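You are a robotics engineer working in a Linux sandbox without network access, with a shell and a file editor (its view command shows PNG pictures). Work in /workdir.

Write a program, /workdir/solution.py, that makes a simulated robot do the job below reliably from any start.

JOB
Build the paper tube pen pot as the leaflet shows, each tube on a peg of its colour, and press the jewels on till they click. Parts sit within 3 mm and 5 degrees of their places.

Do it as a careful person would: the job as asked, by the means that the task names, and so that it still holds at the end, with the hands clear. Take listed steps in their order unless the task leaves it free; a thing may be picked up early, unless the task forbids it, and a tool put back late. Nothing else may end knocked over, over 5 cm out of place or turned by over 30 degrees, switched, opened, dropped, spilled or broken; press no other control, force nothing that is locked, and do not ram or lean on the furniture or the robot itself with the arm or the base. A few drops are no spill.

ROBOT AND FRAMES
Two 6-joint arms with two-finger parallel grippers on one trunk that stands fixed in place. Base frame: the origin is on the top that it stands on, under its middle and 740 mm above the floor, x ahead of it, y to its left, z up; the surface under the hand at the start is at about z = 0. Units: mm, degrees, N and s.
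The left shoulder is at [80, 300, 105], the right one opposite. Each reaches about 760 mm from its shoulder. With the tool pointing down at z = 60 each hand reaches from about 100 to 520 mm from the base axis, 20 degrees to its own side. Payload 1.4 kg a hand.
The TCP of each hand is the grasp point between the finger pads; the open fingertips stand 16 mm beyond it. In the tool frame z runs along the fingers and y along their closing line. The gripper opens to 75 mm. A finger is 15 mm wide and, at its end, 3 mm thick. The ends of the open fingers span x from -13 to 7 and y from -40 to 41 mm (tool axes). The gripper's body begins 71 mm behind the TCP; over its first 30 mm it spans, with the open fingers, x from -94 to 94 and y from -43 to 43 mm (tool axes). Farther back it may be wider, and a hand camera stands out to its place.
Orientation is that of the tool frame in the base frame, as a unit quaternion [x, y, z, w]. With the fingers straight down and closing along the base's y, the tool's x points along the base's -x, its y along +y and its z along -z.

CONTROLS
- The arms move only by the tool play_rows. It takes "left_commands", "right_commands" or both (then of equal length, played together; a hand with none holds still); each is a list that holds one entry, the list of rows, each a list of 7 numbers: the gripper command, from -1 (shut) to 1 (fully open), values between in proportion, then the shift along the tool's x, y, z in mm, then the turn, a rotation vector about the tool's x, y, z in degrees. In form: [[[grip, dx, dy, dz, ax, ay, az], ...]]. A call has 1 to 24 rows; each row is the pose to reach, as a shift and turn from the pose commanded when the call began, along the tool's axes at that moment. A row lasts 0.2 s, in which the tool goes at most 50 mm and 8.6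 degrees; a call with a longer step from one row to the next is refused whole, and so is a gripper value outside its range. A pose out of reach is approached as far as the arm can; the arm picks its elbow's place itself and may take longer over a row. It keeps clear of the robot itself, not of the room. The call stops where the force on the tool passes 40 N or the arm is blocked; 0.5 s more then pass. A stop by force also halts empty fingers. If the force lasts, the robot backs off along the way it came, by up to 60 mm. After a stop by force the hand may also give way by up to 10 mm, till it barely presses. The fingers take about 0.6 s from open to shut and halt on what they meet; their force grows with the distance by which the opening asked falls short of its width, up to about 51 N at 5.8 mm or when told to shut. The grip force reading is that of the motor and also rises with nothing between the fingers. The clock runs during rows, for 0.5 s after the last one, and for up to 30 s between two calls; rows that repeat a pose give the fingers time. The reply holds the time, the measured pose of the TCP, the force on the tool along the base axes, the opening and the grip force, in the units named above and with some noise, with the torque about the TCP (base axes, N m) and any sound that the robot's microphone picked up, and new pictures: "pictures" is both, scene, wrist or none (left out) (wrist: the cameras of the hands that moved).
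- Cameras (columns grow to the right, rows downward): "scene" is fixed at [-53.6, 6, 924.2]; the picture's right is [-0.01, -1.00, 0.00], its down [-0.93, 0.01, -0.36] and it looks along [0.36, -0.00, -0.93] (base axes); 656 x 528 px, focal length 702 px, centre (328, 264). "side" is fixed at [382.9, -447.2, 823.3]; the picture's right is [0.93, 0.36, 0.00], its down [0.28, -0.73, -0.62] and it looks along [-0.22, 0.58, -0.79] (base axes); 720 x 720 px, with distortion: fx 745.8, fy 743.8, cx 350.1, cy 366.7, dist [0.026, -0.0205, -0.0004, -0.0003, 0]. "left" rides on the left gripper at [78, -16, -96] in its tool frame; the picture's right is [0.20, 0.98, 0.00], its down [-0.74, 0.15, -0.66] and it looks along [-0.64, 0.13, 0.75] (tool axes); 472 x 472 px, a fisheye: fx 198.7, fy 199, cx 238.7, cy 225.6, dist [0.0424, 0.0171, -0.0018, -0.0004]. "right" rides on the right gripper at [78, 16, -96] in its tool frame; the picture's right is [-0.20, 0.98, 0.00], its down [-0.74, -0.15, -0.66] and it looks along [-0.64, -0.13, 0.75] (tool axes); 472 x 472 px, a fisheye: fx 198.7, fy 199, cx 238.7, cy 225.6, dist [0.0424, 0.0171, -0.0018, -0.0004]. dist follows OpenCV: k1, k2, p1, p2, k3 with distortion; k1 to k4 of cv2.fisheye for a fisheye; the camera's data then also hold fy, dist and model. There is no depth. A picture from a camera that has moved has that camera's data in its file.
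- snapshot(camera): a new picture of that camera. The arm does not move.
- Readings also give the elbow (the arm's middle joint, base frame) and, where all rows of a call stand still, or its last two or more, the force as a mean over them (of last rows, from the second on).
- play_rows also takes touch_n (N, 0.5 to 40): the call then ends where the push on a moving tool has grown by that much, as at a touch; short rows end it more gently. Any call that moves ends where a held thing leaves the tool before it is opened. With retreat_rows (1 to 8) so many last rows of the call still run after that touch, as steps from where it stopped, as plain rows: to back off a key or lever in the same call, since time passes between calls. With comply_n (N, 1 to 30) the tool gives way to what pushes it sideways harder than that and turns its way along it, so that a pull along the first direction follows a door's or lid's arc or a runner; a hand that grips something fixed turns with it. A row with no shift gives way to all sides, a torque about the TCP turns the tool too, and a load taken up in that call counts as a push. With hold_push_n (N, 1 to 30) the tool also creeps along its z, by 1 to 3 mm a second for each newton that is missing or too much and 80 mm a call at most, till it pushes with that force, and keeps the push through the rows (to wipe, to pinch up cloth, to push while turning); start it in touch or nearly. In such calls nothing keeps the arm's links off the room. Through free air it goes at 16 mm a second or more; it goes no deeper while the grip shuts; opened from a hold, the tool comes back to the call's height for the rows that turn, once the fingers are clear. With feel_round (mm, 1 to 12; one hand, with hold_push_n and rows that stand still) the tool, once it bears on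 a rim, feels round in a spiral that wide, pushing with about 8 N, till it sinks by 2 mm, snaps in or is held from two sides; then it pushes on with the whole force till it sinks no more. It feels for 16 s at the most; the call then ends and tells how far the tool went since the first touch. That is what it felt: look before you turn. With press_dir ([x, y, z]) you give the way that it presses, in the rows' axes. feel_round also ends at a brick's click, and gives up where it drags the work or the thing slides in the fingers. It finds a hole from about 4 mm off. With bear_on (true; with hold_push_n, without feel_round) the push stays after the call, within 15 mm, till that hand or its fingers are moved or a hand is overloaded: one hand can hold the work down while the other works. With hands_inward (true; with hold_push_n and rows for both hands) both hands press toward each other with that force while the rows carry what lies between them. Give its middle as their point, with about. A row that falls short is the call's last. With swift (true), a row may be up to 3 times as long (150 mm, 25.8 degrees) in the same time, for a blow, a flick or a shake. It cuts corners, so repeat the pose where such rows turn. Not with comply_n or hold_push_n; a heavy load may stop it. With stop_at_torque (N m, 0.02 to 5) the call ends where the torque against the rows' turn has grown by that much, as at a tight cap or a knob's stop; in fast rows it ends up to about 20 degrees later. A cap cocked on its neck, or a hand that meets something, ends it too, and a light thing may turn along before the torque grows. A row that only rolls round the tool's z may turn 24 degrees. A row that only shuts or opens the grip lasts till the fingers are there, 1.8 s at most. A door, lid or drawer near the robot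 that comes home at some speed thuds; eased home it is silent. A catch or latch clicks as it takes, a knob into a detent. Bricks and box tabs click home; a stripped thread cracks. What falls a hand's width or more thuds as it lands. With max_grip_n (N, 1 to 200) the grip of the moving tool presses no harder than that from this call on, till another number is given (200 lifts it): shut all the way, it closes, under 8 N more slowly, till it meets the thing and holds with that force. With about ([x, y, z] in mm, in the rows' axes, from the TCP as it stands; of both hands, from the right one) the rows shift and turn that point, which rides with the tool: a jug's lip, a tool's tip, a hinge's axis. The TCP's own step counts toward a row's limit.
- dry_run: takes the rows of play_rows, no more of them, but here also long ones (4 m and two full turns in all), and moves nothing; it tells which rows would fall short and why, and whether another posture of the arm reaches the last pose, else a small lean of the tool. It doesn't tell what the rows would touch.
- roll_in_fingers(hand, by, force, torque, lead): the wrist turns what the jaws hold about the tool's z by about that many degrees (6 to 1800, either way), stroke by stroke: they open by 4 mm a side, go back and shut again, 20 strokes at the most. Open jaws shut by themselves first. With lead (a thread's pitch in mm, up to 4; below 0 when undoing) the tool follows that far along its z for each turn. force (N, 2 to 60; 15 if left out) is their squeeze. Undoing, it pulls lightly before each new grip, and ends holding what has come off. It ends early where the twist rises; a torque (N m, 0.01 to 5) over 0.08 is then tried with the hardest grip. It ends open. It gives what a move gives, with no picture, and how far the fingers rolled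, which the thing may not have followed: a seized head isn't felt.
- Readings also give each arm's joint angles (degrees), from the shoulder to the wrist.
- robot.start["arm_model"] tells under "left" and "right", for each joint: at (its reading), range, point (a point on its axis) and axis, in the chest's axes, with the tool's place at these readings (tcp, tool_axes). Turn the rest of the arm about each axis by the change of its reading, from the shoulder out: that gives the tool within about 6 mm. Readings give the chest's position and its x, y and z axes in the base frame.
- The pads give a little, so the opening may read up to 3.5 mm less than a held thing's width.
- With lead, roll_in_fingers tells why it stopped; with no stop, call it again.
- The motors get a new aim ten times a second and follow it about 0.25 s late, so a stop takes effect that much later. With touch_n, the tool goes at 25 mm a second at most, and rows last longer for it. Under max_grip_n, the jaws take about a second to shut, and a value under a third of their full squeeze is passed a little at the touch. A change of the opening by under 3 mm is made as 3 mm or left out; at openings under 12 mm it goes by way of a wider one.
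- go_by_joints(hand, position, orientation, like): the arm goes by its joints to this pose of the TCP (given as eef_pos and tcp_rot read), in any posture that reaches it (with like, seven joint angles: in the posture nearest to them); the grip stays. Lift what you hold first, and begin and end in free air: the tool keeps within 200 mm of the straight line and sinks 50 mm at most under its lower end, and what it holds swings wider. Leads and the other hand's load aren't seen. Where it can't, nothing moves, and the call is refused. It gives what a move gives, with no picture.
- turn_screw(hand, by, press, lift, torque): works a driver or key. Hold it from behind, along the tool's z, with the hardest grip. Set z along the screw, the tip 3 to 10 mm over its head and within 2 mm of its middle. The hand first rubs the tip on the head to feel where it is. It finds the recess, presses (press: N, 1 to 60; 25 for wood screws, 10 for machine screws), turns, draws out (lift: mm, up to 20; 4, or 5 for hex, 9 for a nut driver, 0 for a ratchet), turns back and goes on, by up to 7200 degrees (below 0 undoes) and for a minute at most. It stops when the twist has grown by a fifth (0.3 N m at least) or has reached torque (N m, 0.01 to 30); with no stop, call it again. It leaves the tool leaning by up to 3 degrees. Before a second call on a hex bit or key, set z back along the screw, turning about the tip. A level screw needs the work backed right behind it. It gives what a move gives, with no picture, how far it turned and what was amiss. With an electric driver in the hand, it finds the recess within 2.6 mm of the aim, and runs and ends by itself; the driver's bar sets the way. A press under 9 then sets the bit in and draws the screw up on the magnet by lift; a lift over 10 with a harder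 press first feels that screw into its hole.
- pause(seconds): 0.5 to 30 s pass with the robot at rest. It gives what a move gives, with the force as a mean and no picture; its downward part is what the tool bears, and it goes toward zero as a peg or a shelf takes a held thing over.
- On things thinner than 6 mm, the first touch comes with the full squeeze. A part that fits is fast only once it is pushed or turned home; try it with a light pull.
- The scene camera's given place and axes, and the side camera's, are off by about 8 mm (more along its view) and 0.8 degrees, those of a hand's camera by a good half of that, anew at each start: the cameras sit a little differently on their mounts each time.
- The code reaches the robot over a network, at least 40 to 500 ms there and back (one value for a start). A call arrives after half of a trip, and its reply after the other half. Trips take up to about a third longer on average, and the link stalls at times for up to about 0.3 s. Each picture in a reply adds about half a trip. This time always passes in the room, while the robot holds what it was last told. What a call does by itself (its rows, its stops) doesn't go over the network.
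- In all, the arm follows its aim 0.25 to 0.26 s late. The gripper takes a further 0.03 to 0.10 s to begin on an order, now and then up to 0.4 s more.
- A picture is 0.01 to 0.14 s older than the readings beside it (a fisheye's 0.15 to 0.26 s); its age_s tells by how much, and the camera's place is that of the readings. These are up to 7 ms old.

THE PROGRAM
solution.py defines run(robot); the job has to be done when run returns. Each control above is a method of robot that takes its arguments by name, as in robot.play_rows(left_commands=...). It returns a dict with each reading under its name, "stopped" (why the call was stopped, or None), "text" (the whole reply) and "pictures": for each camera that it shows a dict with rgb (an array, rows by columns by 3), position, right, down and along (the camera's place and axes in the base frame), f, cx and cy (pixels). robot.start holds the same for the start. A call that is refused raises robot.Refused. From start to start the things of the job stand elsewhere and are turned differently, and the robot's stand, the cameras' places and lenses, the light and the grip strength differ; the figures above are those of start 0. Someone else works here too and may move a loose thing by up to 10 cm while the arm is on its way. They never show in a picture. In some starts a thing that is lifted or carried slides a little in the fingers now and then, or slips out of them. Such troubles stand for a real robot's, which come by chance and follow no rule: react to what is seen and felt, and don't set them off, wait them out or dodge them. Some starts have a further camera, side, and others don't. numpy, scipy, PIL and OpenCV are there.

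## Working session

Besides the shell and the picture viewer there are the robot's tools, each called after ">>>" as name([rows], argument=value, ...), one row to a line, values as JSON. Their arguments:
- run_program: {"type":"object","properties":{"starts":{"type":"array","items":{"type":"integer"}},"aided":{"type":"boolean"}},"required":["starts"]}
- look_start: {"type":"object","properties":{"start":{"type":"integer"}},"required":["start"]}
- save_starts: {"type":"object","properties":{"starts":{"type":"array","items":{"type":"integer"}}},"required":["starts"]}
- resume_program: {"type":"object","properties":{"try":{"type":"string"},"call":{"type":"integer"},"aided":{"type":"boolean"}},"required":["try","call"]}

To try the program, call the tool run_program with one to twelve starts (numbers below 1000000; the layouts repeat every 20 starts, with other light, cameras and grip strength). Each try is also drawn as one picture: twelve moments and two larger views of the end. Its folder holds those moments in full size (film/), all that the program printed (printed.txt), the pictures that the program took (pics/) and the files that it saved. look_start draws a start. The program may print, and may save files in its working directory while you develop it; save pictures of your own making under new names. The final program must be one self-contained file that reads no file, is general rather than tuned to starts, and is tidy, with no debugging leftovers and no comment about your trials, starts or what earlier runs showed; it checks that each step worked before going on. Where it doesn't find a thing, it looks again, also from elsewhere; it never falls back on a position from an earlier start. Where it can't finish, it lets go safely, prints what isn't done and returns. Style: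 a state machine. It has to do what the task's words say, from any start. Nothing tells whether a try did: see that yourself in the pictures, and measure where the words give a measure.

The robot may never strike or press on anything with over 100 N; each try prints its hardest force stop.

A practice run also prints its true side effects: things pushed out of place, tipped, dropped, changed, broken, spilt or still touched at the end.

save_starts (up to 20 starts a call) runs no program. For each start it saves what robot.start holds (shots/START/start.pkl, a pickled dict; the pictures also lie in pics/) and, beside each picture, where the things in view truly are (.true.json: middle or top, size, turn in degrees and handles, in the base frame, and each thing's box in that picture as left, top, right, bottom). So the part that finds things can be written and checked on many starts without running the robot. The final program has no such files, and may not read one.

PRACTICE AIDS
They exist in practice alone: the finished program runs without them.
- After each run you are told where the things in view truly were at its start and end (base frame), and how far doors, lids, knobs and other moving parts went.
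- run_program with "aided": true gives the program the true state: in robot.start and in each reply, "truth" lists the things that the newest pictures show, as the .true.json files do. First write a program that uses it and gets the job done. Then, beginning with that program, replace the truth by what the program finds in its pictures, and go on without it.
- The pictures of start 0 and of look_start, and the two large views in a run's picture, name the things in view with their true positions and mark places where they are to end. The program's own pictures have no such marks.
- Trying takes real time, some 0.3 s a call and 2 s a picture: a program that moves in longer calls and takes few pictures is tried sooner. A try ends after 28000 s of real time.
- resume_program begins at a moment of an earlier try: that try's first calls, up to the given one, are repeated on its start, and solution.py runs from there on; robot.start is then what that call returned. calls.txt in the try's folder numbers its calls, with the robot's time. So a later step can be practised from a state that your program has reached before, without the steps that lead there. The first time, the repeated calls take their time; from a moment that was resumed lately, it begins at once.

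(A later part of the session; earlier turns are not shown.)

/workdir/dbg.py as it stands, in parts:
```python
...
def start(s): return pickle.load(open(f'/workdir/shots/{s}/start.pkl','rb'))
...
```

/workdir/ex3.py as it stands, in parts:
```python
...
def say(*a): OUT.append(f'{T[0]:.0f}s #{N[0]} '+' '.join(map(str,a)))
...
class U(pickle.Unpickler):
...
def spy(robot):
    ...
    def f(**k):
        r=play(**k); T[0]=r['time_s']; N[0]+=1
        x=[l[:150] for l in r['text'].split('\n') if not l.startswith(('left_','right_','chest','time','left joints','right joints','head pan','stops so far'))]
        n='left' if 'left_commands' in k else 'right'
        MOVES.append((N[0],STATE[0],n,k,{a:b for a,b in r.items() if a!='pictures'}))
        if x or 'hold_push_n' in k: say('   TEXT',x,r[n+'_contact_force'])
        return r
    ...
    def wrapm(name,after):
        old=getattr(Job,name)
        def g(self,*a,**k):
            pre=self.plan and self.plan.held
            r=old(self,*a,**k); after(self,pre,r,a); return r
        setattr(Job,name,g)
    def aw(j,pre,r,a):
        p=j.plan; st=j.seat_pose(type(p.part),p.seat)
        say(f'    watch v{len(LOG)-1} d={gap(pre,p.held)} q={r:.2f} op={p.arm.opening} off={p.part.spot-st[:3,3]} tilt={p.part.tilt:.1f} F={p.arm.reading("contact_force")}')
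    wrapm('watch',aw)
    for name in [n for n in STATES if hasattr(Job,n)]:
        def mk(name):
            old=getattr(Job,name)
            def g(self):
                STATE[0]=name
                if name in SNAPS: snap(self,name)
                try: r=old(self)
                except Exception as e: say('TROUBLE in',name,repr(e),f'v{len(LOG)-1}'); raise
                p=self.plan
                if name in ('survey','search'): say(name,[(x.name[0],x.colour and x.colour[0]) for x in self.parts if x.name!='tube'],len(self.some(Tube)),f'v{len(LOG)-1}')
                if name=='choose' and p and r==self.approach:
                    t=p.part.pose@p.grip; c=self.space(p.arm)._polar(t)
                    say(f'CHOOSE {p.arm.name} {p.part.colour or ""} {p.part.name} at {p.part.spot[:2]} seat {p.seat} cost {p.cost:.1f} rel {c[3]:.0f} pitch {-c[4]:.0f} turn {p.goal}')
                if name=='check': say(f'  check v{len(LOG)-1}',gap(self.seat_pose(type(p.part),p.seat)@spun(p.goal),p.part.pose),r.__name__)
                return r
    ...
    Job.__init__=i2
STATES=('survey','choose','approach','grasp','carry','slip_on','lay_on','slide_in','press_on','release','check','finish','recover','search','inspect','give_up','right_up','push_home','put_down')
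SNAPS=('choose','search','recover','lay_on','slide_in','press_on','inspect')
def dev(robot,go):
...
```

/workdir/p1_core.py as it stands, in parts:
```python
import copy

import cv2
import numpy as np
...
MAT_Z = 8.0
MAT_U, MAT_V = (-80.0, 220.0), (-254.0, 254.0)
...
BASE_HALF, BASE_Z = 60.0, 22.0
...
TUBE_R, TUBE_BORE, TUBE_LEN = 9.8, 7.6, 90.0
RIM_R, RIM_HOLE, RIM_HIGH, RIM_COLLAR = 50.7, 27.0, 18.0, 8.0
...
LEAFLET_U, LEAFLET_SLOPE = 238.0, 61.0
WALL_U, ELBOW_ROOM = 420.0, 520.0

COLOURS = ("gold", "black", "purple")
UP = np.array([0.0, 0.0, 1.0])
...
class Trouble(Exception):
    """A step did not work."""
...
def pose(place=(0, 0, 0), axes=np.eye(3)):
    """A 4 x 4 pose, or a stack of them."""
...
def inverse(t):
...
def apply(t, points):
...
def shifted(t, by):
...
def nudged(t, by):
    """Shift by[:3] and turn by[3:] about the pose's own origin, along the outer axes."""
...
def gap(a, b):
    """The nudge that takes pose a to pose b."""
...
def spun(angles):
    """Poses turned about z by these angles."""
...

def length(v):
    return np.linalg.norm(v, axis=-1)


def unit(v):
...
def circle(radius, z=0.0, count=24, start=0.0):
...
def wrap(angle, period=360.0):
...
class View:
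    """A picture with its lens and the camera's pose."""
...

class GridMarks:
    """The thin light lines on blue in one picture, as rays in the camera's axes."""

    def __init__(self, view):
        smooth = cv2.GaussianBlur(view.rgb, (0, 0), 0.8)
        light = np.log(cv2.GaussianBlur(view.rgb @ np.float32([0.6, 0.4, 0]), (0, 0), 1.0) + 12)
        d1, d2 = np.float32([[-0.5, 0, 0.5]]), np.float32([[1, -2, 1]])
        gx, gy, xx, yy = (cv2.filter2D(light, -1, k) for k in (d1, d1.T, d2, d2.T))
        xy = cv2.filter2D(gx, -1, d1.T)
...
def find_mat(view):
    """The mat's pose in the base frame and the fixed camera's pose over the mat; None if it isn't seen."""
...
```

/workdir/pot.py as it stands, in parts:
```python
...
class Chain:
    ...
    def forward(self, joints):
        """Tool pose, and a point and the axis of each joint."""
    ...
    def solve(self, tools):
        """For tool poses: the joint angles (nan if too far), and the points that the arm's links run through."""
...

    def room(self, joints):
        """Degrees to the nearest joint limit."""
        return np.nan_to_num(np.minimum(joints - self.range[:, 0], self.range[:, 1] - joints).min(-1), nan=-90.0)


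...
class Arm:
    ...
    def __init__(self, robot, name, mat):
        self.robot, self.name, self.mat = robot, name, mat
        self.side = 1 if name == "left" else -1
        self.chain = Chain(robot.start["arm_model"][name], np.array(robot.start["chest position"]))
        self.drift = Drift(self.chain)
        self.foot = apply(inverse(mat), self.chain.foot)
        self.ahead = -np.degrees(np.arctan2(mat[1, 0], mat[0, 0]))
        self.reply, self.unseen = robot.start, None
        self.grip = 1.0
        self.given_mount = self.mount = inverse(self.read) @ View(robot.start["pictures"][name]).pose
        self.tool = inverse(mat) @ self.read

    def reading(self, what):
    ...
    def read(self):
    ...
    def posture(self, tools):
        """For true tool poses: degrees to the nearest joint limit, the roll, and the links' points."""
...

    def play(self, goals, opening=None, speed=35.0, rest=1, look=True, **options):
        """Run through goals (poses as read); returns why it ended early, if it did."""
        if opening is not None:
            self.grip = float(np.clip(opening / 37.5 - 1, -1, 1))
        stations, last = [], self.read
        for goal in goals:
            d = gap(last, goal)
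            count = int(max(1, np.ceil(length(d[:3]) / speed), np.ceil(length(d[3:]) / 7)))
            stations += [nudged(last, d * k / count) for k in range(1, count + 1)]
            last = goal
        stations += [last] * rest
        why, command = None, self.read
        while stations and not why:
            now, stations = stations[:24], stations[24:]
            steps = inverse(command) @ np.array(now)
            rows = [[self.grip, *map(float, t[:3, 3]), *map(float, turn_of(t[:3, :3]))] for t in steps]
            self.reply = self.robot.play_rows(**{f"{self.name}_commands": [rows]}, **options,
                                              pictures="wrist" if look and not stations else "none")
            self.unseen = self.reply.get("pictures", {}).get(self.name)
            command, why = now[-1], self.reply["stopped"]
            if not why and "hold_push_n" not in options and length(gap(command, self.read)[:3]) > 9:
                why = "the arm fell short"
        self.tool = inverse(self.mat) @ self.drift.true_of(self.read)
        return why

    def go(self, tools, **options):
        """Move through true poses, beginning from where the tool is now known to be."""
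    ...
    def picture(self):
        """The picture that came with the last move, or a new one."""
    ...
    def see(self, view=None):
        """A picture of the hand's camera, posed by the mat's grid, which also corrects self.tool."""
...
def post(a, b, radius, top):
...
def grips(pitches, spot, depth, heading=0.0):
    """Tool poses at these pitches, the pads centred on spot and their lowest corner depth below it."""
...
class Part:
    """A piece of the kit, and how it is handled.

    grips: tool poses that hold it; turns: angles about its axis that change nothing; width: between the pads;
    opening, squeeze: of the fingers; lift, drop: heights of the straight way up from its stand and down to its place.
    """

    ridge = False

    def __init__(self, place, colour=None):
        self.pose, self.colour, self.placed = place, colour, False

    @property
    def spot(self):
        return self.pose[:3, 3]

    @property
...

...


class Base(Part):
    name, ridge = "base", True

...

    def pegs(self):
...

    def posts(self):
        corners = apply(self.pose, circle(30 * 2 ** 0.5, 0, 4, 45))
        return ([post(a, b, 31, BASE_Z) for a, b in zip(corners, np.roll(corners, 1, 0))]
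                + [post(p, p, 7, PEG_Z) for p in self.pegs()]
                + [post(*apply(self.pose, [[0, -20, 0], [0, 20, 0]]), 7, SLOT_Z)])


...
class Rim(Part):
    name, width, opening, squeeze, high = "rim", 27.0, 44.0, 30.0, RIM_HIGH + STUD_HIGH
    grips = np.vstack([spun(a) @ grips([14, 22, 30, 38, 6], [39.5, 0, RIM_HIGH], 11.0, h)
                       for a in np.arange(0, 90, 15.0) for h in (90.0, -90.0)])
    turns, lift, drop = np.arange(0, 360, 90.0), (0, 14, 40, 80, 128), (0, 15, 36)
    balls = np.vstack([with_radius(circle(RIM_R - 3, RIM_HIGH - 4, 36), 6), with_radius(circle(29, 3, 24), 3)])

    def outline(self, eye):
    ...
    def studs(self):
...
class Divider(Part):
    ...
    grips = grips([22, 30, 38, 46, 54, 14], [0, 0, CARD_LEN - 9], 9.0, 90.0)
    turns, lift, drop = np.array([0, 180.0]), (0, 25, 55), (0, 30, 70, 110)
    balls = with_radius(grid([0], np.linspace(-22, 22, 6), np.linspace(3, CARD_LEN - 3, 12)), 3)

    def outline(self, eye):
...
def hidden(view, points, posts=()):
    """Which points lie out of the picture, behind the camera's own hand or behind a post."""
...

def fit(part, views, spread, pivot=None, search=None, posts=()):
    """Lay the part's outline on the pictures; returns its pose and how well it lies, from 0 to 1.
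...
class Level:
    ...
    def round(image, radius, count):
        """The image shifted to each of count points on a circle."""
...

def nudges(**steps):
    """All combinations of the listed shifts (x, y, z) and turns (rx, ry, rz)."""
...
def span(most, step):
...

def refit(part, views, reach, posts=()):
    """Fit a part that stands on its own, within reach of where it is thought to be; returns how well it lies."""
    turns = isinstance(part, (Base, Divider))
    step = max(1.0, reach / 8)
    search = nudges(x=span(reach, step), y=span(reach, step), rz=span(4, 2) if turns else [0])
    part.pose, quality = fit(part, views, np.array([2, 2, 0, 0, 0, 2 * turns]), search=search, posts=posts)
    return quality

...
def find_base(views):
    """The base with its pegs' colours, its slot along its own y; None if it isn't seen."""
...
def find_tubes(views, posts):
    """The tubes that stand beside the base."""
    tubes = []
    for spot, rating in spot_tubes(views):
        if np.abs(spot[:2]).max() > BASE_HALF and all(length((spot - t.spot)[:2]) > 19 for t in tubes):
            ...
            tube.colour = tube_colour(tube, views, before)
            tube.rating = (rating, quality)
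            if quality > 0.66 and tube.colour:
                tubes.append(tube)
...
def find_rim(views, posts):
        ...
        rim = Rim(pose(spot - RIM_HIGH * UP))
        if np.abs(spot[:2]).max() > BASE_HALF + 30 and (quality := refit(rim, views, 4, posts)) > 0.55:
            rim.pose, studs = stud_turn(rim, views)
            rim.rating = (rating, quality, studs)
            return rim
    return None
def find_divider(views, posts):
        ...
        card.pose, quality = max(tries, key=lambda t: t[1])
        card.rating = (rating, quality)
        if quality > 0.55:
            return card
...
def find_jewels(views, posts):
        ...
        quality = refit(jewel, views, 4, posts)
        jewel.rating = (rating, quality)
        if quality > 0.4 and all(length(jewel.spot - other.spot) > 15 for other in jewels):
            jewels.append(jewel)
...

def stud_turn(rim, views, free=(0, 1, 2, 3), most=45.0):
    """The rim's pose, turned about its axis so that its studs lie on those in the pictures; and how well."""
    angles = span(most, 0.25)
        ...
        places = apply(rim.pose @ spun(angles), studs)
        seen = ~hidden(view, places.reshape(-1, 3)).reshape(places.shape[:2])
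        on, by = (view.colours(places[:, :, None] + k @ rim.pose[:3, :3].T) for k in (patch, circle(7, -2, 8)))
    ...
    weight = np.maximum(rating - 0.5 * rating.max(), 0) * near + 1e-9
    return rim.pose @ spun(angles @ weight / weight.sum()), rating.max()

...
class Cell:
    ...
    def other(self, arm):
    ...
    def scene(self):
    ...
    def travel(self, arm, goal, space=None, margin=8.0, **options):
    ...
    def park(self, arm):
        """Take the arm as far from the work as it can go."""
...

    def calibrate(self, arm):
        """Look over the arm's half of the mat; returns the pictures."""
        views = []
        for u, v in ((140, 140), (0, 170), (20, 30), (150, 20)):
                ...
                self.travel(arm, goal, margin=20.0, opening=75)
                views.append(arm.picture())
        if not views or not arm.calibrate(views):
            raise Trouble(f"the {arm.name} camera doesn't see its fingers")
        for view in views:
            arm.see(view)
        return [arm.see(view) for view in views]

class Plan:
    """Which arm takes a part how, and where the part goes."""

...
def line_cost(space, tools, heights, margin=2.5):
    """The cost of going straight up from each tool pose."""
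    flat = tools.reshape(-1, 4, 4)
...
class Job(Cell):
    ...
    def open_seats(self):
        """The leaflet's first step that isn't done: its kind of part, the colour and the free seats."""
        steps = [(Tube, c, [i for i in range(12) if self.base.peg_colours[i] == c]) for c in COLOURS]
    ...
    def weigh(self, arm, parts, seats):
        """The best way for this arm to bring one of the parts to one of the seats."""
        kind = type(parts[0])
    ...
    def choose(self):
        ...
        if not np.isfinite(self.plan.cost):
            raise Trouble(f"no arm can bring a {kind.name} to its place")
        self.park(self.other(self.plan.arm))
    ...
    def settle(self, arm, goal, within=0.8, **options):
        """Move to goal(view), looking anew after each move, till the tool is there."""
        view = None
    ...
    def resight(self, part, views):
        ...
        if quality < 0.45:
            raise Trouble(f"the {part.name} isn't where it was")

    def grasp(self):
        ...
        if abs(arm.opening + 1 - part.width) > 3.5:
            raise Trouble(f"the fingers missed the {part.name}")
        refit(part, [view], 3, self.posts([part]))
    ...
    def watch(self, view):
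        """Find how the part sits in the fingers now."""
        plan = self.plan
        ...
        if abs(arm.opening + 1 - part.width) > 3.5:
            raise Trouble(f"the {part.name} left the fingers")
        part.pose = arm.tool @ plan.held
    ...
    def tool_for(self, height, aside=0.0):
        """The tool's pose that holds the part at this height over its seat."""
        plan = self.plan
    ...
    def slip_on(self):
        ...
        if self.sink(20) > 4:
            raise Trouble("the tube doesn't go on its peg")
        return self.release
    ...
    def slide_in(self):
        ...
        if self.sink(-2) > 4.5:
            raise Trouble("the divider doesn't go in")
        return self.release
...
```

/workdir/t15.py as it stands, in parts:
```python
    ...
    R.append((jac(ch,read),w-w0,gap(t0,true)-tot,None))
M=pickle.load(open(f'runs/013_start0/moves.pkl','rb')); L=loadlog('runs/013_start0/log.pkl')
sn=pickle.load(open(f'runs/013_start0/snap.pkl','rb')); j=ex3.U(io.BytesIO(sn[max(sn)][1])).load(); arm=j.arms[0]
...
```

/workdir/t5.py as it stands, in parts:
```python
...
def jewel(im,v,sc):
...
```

```bash
cd /workdir && python3 - <<'E'
import pickle
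M=pickle.load(open('runs/013_start0/moves.pkl','rb'))
for m in M:
    if m[0]==258: print(list(m[4].keys()))
def sub(f,a,b,n=1):
    s=open(f).read(); assert s.count(a)>=1,(f,a); open(f,'w').write(s.replace(a,b))
# ---- core
sub('p1_core.py','''WALL_U, ELBOW_ROOM = 420.0, 520.0
''','''WALL_U, ELBOW_ROOM = 420.0, 520.0
STIFFNESS = np.array([240.0, 330.0, 330.0, 45.0, 37.0, 17.0])  # N m per radian, joint by joint
''')
sub('p1_core.py','''class GridMarks:''','''def floor_at(p):
    """The height of the mat or the table under these points."""
    u, v = p[..., 0], p[..., 1]
    return MAT_Z * ((u > MAT_U[0]) & (u < MAT_U[1]) & (np.abs(v) < MAT_V[1]))


class GridMarks:''')
# ---- arm
sub('p2_arm.py','''    def room(self, joints):''','''    def give(self, tool):
        """How far the soft joints' aim has to lie beyond this pose for each newton that the tool presses down."""
        _, points, axes = self.forward(np.nan_to_num(self.solve(tool[None])[0][0], nan=45.0))
        levers = np.cross(axes, tool[:3, 3] - points)
        angles = -levers[:, 2] / 1000 / STIFFNESS
        return np.r_[angles @ levers, np.degrees(angles @ axes)]

    def room(self, joints):''')
sub('p2_arm.py','''self.reply, self.unseen = robot.start, None''','''self.reply, self.unseen, self.clicked = robot.start, None, False''')
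sub('p2_arm.py','''rest=1, look=True, **options):''','''rest=1, look=True, slack=9.0, **options):''')
sub('p2_arm.py','''            if not why and "hold_push_n" not in options and length(gap(command, self.read)[:3]) > 9:''','''            self.clicked |= bool(re.search(r"heard:.*(snap|click)", self.reply["text"]))
            if not why and length(gap(command, self.read)[:3]) > slack:''')
sub('p1_core.py','import copy\n','import copy\nimport re\n')
# ---- parts
sub('p3_parts.py','''"rim", 27.0, 44.0, 30.0,''','''"rim", 26.5, 44.0, 40.0,''')
sub('p3_parts.py','''[39.5, 0, RIM_HIGH], 11.0, h)
                       for a in np.arange(0, 90, 15.0)''','''[39.5, 0, RIM_HIGH], 14.0, h)
                       for a in (0.0, 30.0, 60.0)''')
sub('p3_parts.py','''        return ([post(a, b, 31, BASE_Z) for a, b in zip(corners, np.roll(corners, 1, 0))]
''','''        stops = apply(self.pose @ spun(np.arange(0, 360, 90.0)), [[66, -16, 0], [66, 16, 0]])
        return ([post(a, b, 31, BASE_Z) for a, b in zip(corners, np.roll(corners, 1, 0))]
                + [post(a, b, 8, BASE_Z - 2) for a, b in stops]
''')
sub('p3_parts.py','''    ridge = False

''','''    ridge, free = False, np.array([1, 1, 0, 0, 0, 0])
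    play = np.array([0.7, 0.5, 0.7, 0.6, 1, 0.5])

''')
sub('p3_parts.py','''name, ridge = "base", True''','''name, ridge, free = "base", True, np.array([1, 1, 0, 0, 0, 1])''')
sub('p3_parts.py','''    turns, lift, drop = np.arange(0, 360, 90.0), (0, 14, 40, 80, 128), (0, 15, 36)
''','''    turns, lift, drop = np.arange(0, 360, 90.0), (0, 14, 40, 80, 128), (0, 15, 36)
    free, play = np.array([1, 1, 0.5, 0, 0, 0]), np.array([1, 0.5, 1, 3, 3, 3])
''')
sub('p3_parts.py','''    turns, lift, drop = np.array([0, 180.0]), (0, 25, 55), (0, 30, 70, 110)
''','''    turns, lift, drop = np.array([0, 180.0]), (0, 25, 55), (0, 30, 70, 110)
    free = np.array([1, 0, 0, 0, 0, 1])
''')
sub('p3_parts.py','''    opening, squeeze: of the fingers; lift, drop: heights of the straight way up from its stand and down to its place.
''','''    opening, squeeze: of the fingers; lift, drop: heights of the straight way up from its stand and down to its place;
    free: which shifts and turns a hand's picture tells where it stands; play: how much it may stir in the fingers.
''')
# ---- seeing
sub('p5_see.py','''    turns = isinstance(part, (Base, Divider))
    step = max(1.0, reach / 8)
    search = nudges(x=span(reach, step), y=span(reach, step), rz=span(4, 2) if turns else [0])
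    part.pose, quality = fit(part, views, np.array([2, 2, 0, 0, 0, 2 * turns]), search=search, posts=posts)
''','''    shifts = span(reach, max(1.0, reach / 8))
    search = np.unique(nudges(x=shifts, y=shifts, rz=span(4, 2)) * part.free, axis=0)
    part.pose, quality = fit(part, views, 2 * part.free, search=search, posts=posts)
''')
sub('p5_see.py','''def stud_turn(rim, views, free=(0, 1, 2, 3), most=45.0):
    """The rim's pose, turned about its axis so that its studs lie on those in the pictures; and how well."""''','''def turn_to_studs(rim, views, most=45.0, free=(0, 1, 2, 3), posts=()):
    """Turn the rim's pose about its axis so that its free studs lie on those in the pictures, if these show any."""''')
sub('p5_see.py','''seen = ~hidden(view, places.reshape(-1, 3)).reshape(places.shape[:2])''','''seen = ~hidden(view, places.reshape(-1, 3), posts).reshape(places.shape[:2])''')
sub('p5_see.py','''    return rim.pose @ spun(angles @ weight / weight.sum()), rating.max()''','''    if rating.max() > 0.12:
        rim.pose = rim.pose @ spun(angles @ weight / weight.sum())
    return rating.max()''')
sub('p5_see.py','''            rim.pose, studs = stud_turn(rim, views)
            rim.rating = (rating, quality, studs)
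''','''            turn_to_studs(rim, views)
''')
sub('p5_see.py','''            tube.rating = (rating, quality)
''','')
sub('p5_see.py','''        card.rating = (rating, quality)
''','')
sub('p5_see.py','''        jewel.rating = (rating, quality)
''','')
sub('p5_see.py','for spot, rating in','for spot, _ in')
sub('p5_see.py','''and (quality := refit(rim, views, 4, posts)) > 0.55''','''and refit(rim, views, 4, posts) > 0.55''')
E
cat > p7_states.py <<'E'


class Plan:
    """Which arm takes a part how, and where the part goes."""

    def __init__(self, cost, arm, part, grip, goal, seat):
        self.cost, self.arm, self.part, self.grip, self.goal, self.seat = cost, arm, part, grip, goal, seat
        self.held = None


def line_cost(space, tools, heights, margin=2.5):
    """The cost of going straight up from each tool pose."""
    flat = tools.reshape(-1, 4, 4)
    total = np.zeros(len(flat))
    for height in sorted(heights, reverse=True):
        live = np.isfinite(total)
        if live.any():
            cost = space.cost(shifted(flat[live], height * UP), 8.0 if height == max(heights) else margin)
            total[live] = np.maximum(total[live], cost)
    return total.reshape(tools.shape[:-2])


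class Job(Cell):
    """The state machine: each state is a method that returns the next one, or raises Trouble."""

    PATIENCE = 8

    def __init__(self, robot, mat, scene_pose):
        super().__init__(robot, mat, scene_pose)
        self.plan, self.filled = None, {}
        self.failures, self.shunned, self.trouble = 0, [], None

    def work(self, state):
        while state:
            try:
                state = state()
            except (Trouble, self.robot.Refused) as trouble:
                self.failures, self.trouble = self.failures + 1, trouble
                state = None if state == self.give_up else self.give_up if self.failures > self.PATIENCE else self.recover

    def some(self, kind):
        return [part for part in self.parts if isinstance(part, kind)]

    # -- states

    def survey(self):
        views = []
        for arm in self.arms:
            views += self.calibrate(arm)
            self.park(arm)
        views.append(self.scene())
        self.base = find_base(views)
        if self.base is None:
            raise Trouble("the pot's base isn't seen")
        self.identify(views)
        self.fixtures += [post(t.spot, t.spot, 7, MAT_Z + 30) for t in self.some(Tube)]
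        for card in self.some(Divider):
            self.fixtures += [post(*apply(card.pose, [[x, -17, 0], [x, 17, 0]]), 4.5, MAT_Z + 20) for x in (-4, 4)]
        return self.choose

    def identify(self, views):
        """Bring the list of loose parts up to date with these pictures."""
        self.parts = [part for part in self.parts if part.placed]
        self.parts += find_tubes(views, self.posts())
        for kind, find in ((Divider, find_divider), (Rim, find_rim)):
            part = None if self.some(kind) else find(views, self.posts())
            self.parts += [part] if part else []
        self.parts += find_jewels(views, self.posts())

    def search(self):
        views = []
        for arm in self.arms[::-1] if self.plan and self.plan.arm is self.arms[1] else self.arms:
            self.park(self.other(arm))
            views += [arm.see(view) for view in self.look_over(arm)]
        self.park(arm)
        views.append(self.scene())
        refit(self.base, views, 3, self.posts([self.base]))
        self.identify(views)
        self.plan = None
        return self.choose

    def open_seats(self):
        """The leaflet's first step that isn't done: its kind of part, the colour and the free seats."""
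        steps = [(Tube, c, [i for i in range(12) if self.base.peg_colours[i] == c]) for c in COLOURS]
        for kind, colour, seats in steps + [(Rim, None, [0]), (Divider, None, [0]), (Jewel, None, range(4))]:
            free = [i for i in seats if (kind, i) not in self.filled]
            if free:
                return kind, colour, free
        return None

    def seat_pose(self, kind, seat):
        if kind is Tube:
            return pose(self.base.pegs()[seat])
        if kind is Jewel:
            return pose(self.filled[Rim, 0].studs()[seat])
        return shifted(self.base.pose, (BASE_Z - MAT_Z + (kind is Rim) * (TUBE_LEN - RIM_COLLAR)) * UP)

    def dislike(self, tools):
        """A cost for tool poses like those with which this step has failed."""
        eyes = apply(tools, [[80, 0, -100]])[..., 0, :]
        return sum(3 * np.exp(-(length(eyes - apply(t, [80, 0, -100])) / 45) ** 2) for t in self.shunned)

    def put_costs(self, arm, parts, seats, ways):
        """For each seat, the cost of setting a part down on it with each of these tool poses (the part's frame)."""
        kind = type(parts[0])
        space = self.space(arm, kind.width + 13, parts + [self.filled.get((Rim, 0))] * (kind is Jewel))
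        tools = np.array([self.seat_pose(kind, seat) @ ways for seat in seats])
        return line_cost(space, tools, kind.drop) + self.dislike(tools)

    def weigh(self, arm, parts, seats):
        """The best way for this arm to bring one of the parts to one of the seats."""
        kind = type(parts[0])
        ways = spun(kind.turns)[:, None] @ kind.grips
        bias = np.abs(np.degrees(np.arccos(-kind.grips[:, 2, 2])) - 20) / 25
        takes = np.array([line_cost(self.space(arm, kind.opening, [part]), part.pose @ ways, kind.lift)
                          + self.dislike(part.pose @ ways) for part in parts])
        puts = self.put_costs(arm, parts, seats, ways)
        total = takes.min((0, 1)) + puts.min((0, 1)) + bias
        g = total.argmin()
        (p, a), (s, b) = (np.unravel_index(k[..., g].argmin(), k.shape[:2]) for k in (takes, puts))
        return Plan(total[g], arm, parts[p], ways[a, g], kind.turns[b] - kind.turns[a], seats[s])

    def choose(self):
        step = self.open_seats()
        if step is None:
            return self.finish
        kind, colour, seats = step
        parts = [part for part in self.some(kind) if part.colour == colour and not part.placed]
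        last, self.plan = self.plan and self.plan.arm, None
        if not parts:
            raise Trouble(f"no {kind.name} for this step is seen")
        plans = [self.weigh(arm, parts, seats) for arm in self.arms]
        if last and not np.isfinite(min(p.cost for p in plans)):
            self.park(last)
            plans = [self.weigh(arm, parts, seats) for arm in self.arms]
        plan = min(plans, key=lambda p: p.cost + 1.0 * (p.arm is not last))
        if not np.isfinite(plan.cost):
            raise Trouble(f"no arm can bring a {kind.name} to its place")
        self.park(self.other(plan.arm))
        self.plan = plan
        return self.approach

    def settle(self, arm, goal, within=0.8, **options):
        """Move to goal(view), looking anew after each move, till the tool is there."""
        view = None
        for _ in range(5):
            target = goal(view)
            miss = gap(arm.tool, target)
            if view is not None and length(miss[:3] * [1, 1, 0.6]) < within and length(miss[3:]) < 0.8:
                return view
            why = arm.go([target], **options)
            if why:
                raise Trouble(f"the {arm.name} hand was stopped: {why}")
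            view = arm.see()
        goal(view)
        return view

    def approach(self):
        plan = self.plan
        arm, part = plan.arm, plan.part
        top = min(part.lift[-1], 62) if isinstance(part, Tube) else part.lift[-1]
        self.travel(arm, shifted(part.pose @ plan.grip, top * UP), self.space(arm, max(arm.opening, part.opening)),
                    opening=part.opening)
        views = [arm.see()]
        self.resight(part, views)

        def above(view):
            if view:
                self.resight(part, views + [view])
            return shifted(part.pose @ plan.grip, 30 * UP)

        self.settle(arm, above, 2.0, speed=25)
        return self.grasp

    def resight(self, part, views):
        """Make sure that a loose part still stands where it stood, and refine its place."""
        posts = self.posts([part])
        if min(refit(part, views, 4, posts), rate(part, views[-1], posts)) < 0.45:
            raise Trouble(f"the {part.name} isn't where it was")
        if isinstance(part, Rim):
            turn_to_studs(part, views, 10)

    def holds(self):
        plan = self.plan
        return plan.arm.grip < 0 and abs(plan.arm.opening + 1 - plan.part.width) < 3.5

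    def grasp(self):
        plan = self.plan
        arm, part = plan.arm, plan.part

        def onto(view):
            if view and rate(part, view, self.posts([part])) < 0.3:
                raise Trouble(f"the {part.name} isn't between the fingers")
            return part.pose @ plan.grip

        self.settle(arm, onto, 1.2, speed=8, touch_n=10)
        arm.play([], opening=0, rest=3, max_grip_n=part.squeeze)
        view = arm.see()
        if not self.holds():
            raise Trouble(f"the fingers missed the {part.name}")
        refit(part, [view], 3, self.posts([part]))
        plan.held = inverse(arm.tool) @ part.pose
        arm.go([shifted(arm.tool, h * UP) for h in part.lift[1:]], speed=20)
        self.watch(arm.see())
        return self.carry

    def watch(self, view):
        """Find how the part sits in the fingers now."""
        plan = self.plan
        arm, part = plan.arm, plan.part
        if not self.holds():
            raise Trouble(f"the {part.name} left the fingers")
        before = part.pose = arm.tool @ plan.held
        pivot, posts = arm.tool @ pose([0, 0, 9]), self.posts([part])
        found, quality = fit(part, [view], part.play, pivot, posts=posts)
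        if quality < 0.8:
            slid, better = fit(part, [view], 2 * part.play, pivot, part.slides, posts)
            found, quality = (slid, better) if better > quality + 0.1 else (found, quality)
        if length(apply(found, part.balls[:, :3]) - apply(before, part.balls[:, :3])).max() > 0.5:
            part.pose = found
        if isinstance(part, Rim):
            turn_to_studs(part, [view], 15)
        plan.held = inverse(arm.tool) @ part.pose
        return quality

    def tool_for(self, height, aside=0.0):
        """The tool's pose that holds the part at this height over its seat."""
        plan = self.plan
        seat = self.seat_pose(type(plan.part), plan.seat)
        outward = unit((seat[:3, 3] - self.base.spot) * [1, 1, 0])
        return shifted(seat @ spun(plan.goal), height * UP + aside * outward) @ inverse(plan.held)

    def carry(self):
        plan = self.plan
        arm, part, seats = plan.arm, plan.part, self.open_seats()[2]
        costs = self.put_costs(arm, [part], seats, spun(part.turns) @ inverse(plan.held))
        if not np.isfinite(costs.min()):
            raise Trouble(f"the {part.name} sits too askew in the fingers")
        s, t = np.unravel_index(costs.argmin(), costs.shape)
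        plan.seat, plan.goal = seats[s], part.turns[t]
        load = np.c_[apply(plan.held, part.balls[:, :3]), part.balls[:, 3]]
        self.travel(arm, self.tool_for(part.drop[-1], 7 * isinstance(part, Tube)), self.space(arm, None, [part], load))
        view, held = arm.see(), plan.held
        self.watch(view)
        if length(gap(held, plan.held)[3:]) > 4:
            return self.carry
        refit(self.base, [view], 1, self.posts([self.base]))
        return {Tube: self.slip_on, Rim: self.lay_on, Divider: self.slide_in, Jewel: self.press_on}[type(part)]

    def follow_rim(self, view):
        """Find the rim on the pot, and by its bare studs how it is turned."""
        plan, rim = self.plan, self.filled[Rim, 0]
        posts = [p for part in self.some(Divider) + self.some(Jewel) for p in part.posts()]
        if refit(rim, [view], 3, posts) < 0.4:
            raise Trouble("the rim isn't seen on the pot")
        bare = [i for i in self.open_seats()[2] if i != plan.seat or self.height() > 13]
        if bare:
            turn_to_studs(rim, [view], 10, bare, [p for part in self.filled.values() if part is not rim for p in part.posts()])

    def height(self):
        """How high the held part is over its seat."""
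        plan = self.plan
        return plan.part.spot[2] - self.seat_pose(type(plan.part), plan.seat)[2, 3]

    def look(self, view):
        self.watch(view)
        if isinstance(self.plan.part, Jewel):
            self.follow_rim(view)

    def hover(self, height, aside=0.0, within=0.8, offset=(0, 0, 0)):
        def goal(view):
            if view:
                self.look(view)
            return shifted(self.tool_for(height, aside), offset)

        self.settle(self.plan.arm, goal, within, speed=15, touch_n=8)

    def sink(self, height, touch=6.0, speed=4.0, offset=(0, 0, 0)):
        """Lower the part to this height over its seat; returns the height at which it has stopped."""
        arm = self.plan.arm
        arm.go([shifted(self.tool_for(height), offset)], speed=speed, touch_n=touch)
        self.look(arm.see())
        return self.height()

    def slip_on(self):
        self.hover(100, 7, 3.0)
        self.hover(50, 7, 4.0)
        for offset in np.vstack([np.zeros((2, 3)), circle(2, 0, 3)]):
            self.hover(41, 0, 1.2, offset)
            if self.sink(20, offset=offset) < 27:
                return self.release
        raise Trouble("the tube doesn't go on its peg")

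    def lay_on(self):
        plan = self.plan
        self.hover(13)
        for _ in range(4):
            self.hover(3)
            self.sink(-1.5)
            miss = gap(plan.part.pose, self.seat_pose(Rim, 0) @ spun(plan.goal))
            if length(miss[:3] * [1, 1, 0.7]) < 1.4 and length(miss[3:]) < 2:
                return self.release
        raise Trouble("the rim doesn't sit on the tubes")

    def slide_in(self):
        for along in (0, 0, 2.5, -2.5, 5, -5):
            offset = along * self.base.pose[:3, 1]
            self.hover(106, offset=offset)
            if self.sink(36, 10, 5, offset) < 40:
                self.hover(35, offset=offset)
                if self.sink(-1, offset=offset) < 18:
                    return self.release
        raise Trouble("the divider doesn't go in")

    def press_on(self):
        arm = self.plan.arm
        arm.clicked = False
        self.hover(15, within=1.5)
        for offset in np.vstack([np.zeros((3, 3)), circle(1.2, 0, 5)]):
            self.hover(7.5, within=0.6, offset=offset)
            if self.sink(0, 4, 2, offset) < 2.6:
                self.press(arm)
            if arm.clicked:
                return self.true_up
        raise Trouble("the jewel doesn't click on")

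    def press(self, arm):
        """Press straight down, harder by steps till a click is heard, and ease off."""
        give, pressed = arm.chain.give(arm.read), 0
        while not arm.clicked and pressed < 42 and arm.reading("contact_force")[2] < 29:
            step = 6 if pressed else 12
            if arm.play([nudged(arm.read, step * give)], speed=3, rest=3, look=False, slack=30):
                pressed = 0
                break
            pressed += step
        arm.play([nudged(arm.read, -pressed * give)], speed=5, slack=30)
        self.look(arm.see())

    def true_up(self):
        """The jewel is fast on the rim: by it, set the rim right on the tubes."""
        plan, rim = self.plan, self.filled[Rim, 0]
        for _ in range(4):
            ours, stud = ((p - rim.spot) @ [1, 1j, 0] for p in (plan.part.spot, rim.studs()[plan.seat]))
            rim.pose = rim.pose @ spun(np.angle(ours / stud, deg=True))
            miss = gap(rim.pose, self.seat_pose(Rim, 0)) * [1, 1, 0, 0, 0, 0]
            miss[5] = wrap(np.angle((self.base.pose[:2, 0] @ [1, 1j]) / (rim.pose[:2, 0] @ [1, 1j]), deg=True), 90)
            if length(miss[:2]) < 1.2 and abs(miss[5]) < 1.5:
                break
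            righted = nudged(rim.pose, miss)
            plan.arm.go([righted @ inverse(rim.pose) @ plan.arm.tool], speed=2, touch_n=8)
            rim.pose = righted
            self.look(plan.arm.see())
        return self.release

    def release(self):
        plan = self.plan
        arm, part = plan.arm, plan.part
        arm.play([], opening=part.width + 13, rest=3, look=False)
        plan.held = None
        arm.go([shifted(arm.tool, 20 * UP), shifted(arm.tool, 45 * UP)], speed=12)
        return self.check

    def check(self):
        plan = self.plan
        part, seat = plan.part, self.seat_pose(type(plan.part), plan.seat)
        view = plan.arm.see()
        part.pose = seat @ spun(plan.goal)
        part.pose, quality = fit(part, [view], np.array([0.7, 0.7, 3, 0.5, 0.5, 0.5]), search=nudges(z=np.arange(-2, 30.0)),
                                 posts=self.posts([part]))
        if isinstance(part, Rim):
            turn_to_studs(part, [view], 10)
        self.quality = quality
        part.placed, self.filled[type(part), plan.seat] = True, part
        self.failures, self.shunned = 0, []
        return self.choose

    def rise(self, arm):
        """Take the hand straight up, clear of the parts if its reach allows."""
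        tools = shifted(arm.tool, np.arange(10.0, 150, 10)[:, None] * UP)
        reach = np.cumprod(arm.posture(tools)[0] > 1).astype(bool) & (tools[:, 2, 3] < 260)
        if reach.any():
            arm.go(tools[reach][-1:], speed=20)

    def recover(self):
        plan = self.plan
        if plan is None:
            return self.search if self.base else self.survey
        self.shunned.append(plan.arm.tool if plan.held is not None else plan.part.pose @ plan.grip)
        if plan.held is not None and self.holds():
            self.rise(plan.arm)
            self.watch(plan.arm.see())
            return self.carry
        plan.arm.play([], opening=plan.part.opening, rest=2, look=False)
        plan.held = None
        self.rise(plan.arm)
        return self.search

    def give_up(self):
        print(f"Not done: {self.trouble}")

    def finish(self):
        for arm in self.arms:
            self.park(arm)
E
python3 - <<'E'
def sub(f,a,b,n=1):
    s=open(f).read(); assert s.count(a)>=1,(f,a); open(f,'w').write(s.replace(a,b))
s=open('/workdir/p5_see.py').read()
i=s.index('def nudges'); j=s.index('def refit')
blk=s[i:j]; open('/workdir/p5_see.py','w').write(s[:i]+s[j:])
sub('p1_core.py','def length(v):',blk+'def length(v):')
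sub('p5_see.py','def fit(part,','''def rate(part, view, posts=()):
    """How well the part's outline, within a pixel or two, lies on the picture."""
    return fit(part, [view], np.array([0.7, 0.7, 0.7, 0, 0, 0]), posts=posts)[1]


def fit(part,''')
sub('p3_parts.py','''    play = np.array([0.7, 0.5, 0.7, 0.6, 1, 0.5])
''','''    play = np.array([0.7, 0.5, 0.7, 0.6, 1, 0.5])
    slides = nudges(x=span(9, 1.5), z=np.arange(-4.5, 13, 1.5), ry=span(24, 1.5))
''')
sub('p3_parts.py','''np.array([1, 0.5, 1, 3, 3, 3])
''','''np.array([1, 0.5, 1, 3, 3, 3])
    slides = nudges(x=span(6, 2), z=span(6, 2), rx=span(20, 2.5), ry=span(15, 3))
''')
sub('p6_job.py','''    def calibrate(self, arm):
        """Look over the arm's half of the mat; returns the pictures."""
''','''    def look_over(self, arm):
        """Look over the arm's half of the mat; returns the pictures."""
''')
sub('p6_job.py','''                views.append(arm.picture())
''','''                views.append(arm.picture())
        return views

    def calibrate(self, arm):
        views = self.look_over(arm)
''')
sub('ex3.py',"'recover','search',","'recover','search','true_up',")
sub('ex3.py',"p.part.pose),r.__name__)","p.part.pose),round(self.quality,2),r.__name__)")
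sub('ex3.py',"if x or 'hold_push_n' in k:","if x or STATE[0]=='press_on' and k['pictures']=='none':")
sub('ex3.py',"""    wrapm('watch',aw)
""","""    wrapm('watch',aw)
    def ar(j,pre,r,a): say('      rim',gap(j.seat_pose(Rim,0),j.filled[Rim,0].pose),'off',j.plan.part.spot-j.seat_pose(Jewel,j.plan.seat)[:3,3])
    wrapm('follow_rim',ar)
""")
E
cat > solution.py <<'E'
import sys
sys.path.insert(0,'/workdir')
from ex3 import *
def main(r):
    j=Job(r,*find_mat(View(r.start['pictures']['scene']))); j.work(j.survey)
def run(robot):
    dev(robot,main)
E
./build.sh && python3 -c "import solution"; python3 -m pyflakes pot.py 2>&1 | head; sed -n 1,60p fake.py
```

```text
['stopped', 'text', 'time_s', 'left_eef_pos', 'left_tcp_rot', 'left_contact_force', 'left_mean force', 'left_ft_torque', 'left_opening', 'left_grip_force', 'left_joint angles', 'left_elbow', 'right_eef_pos', 'right_tcp_rot', 'right_contact_force', 'right_mean force', 'right_ft_torque', 'right_opening', 'right_grip_force', 'right_joint angles', 'right_elbow', "left joints allow a turn about the tool's z of", 'chest position', 'chest axes', 'heard']
python3.13: No module named pyflakes
# kinematic stand-in for planning tests
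from pot import *; from dbg import *
class Fake:
    def __init__(s,k): s.start=start(k); s.state=dict(s.start); s.rows=0
    def play_rows(s,**k):
        for n in ('left','right'):
            if n+'_commands' in k:
                r=k[n+'_commands'][0][-1]; s.rows+=len(k[n+'_commands'][0])
                t=pose(s.state[n+'_eef_pos'],Rotation.from_quat(s.state[n+'_tcp_rot']).as_matrix())@pose(r[1:4],turn(r[4:]))
                s.state[n+'_eef_pos']=t[:3,3]; s.state[n+'_tcp_rot']=Rotation.from_matrix(t[:3,:3]).as_quat(); s.state[n+'_opening']=(r[0]+1)*37.5
        return dict(s.state,pictures={},stopped=None)
import os
def mats():
    if not os.path.exists('/workdir/mats.pkl'): pickle.dump([find_mat(View(start(s)['pictures']['scene'])) for s in range(20)],open('/workdir/mats.pkl','wb'))
    return pickle.load(open('/workdir/mats.pkl','rb'))
```

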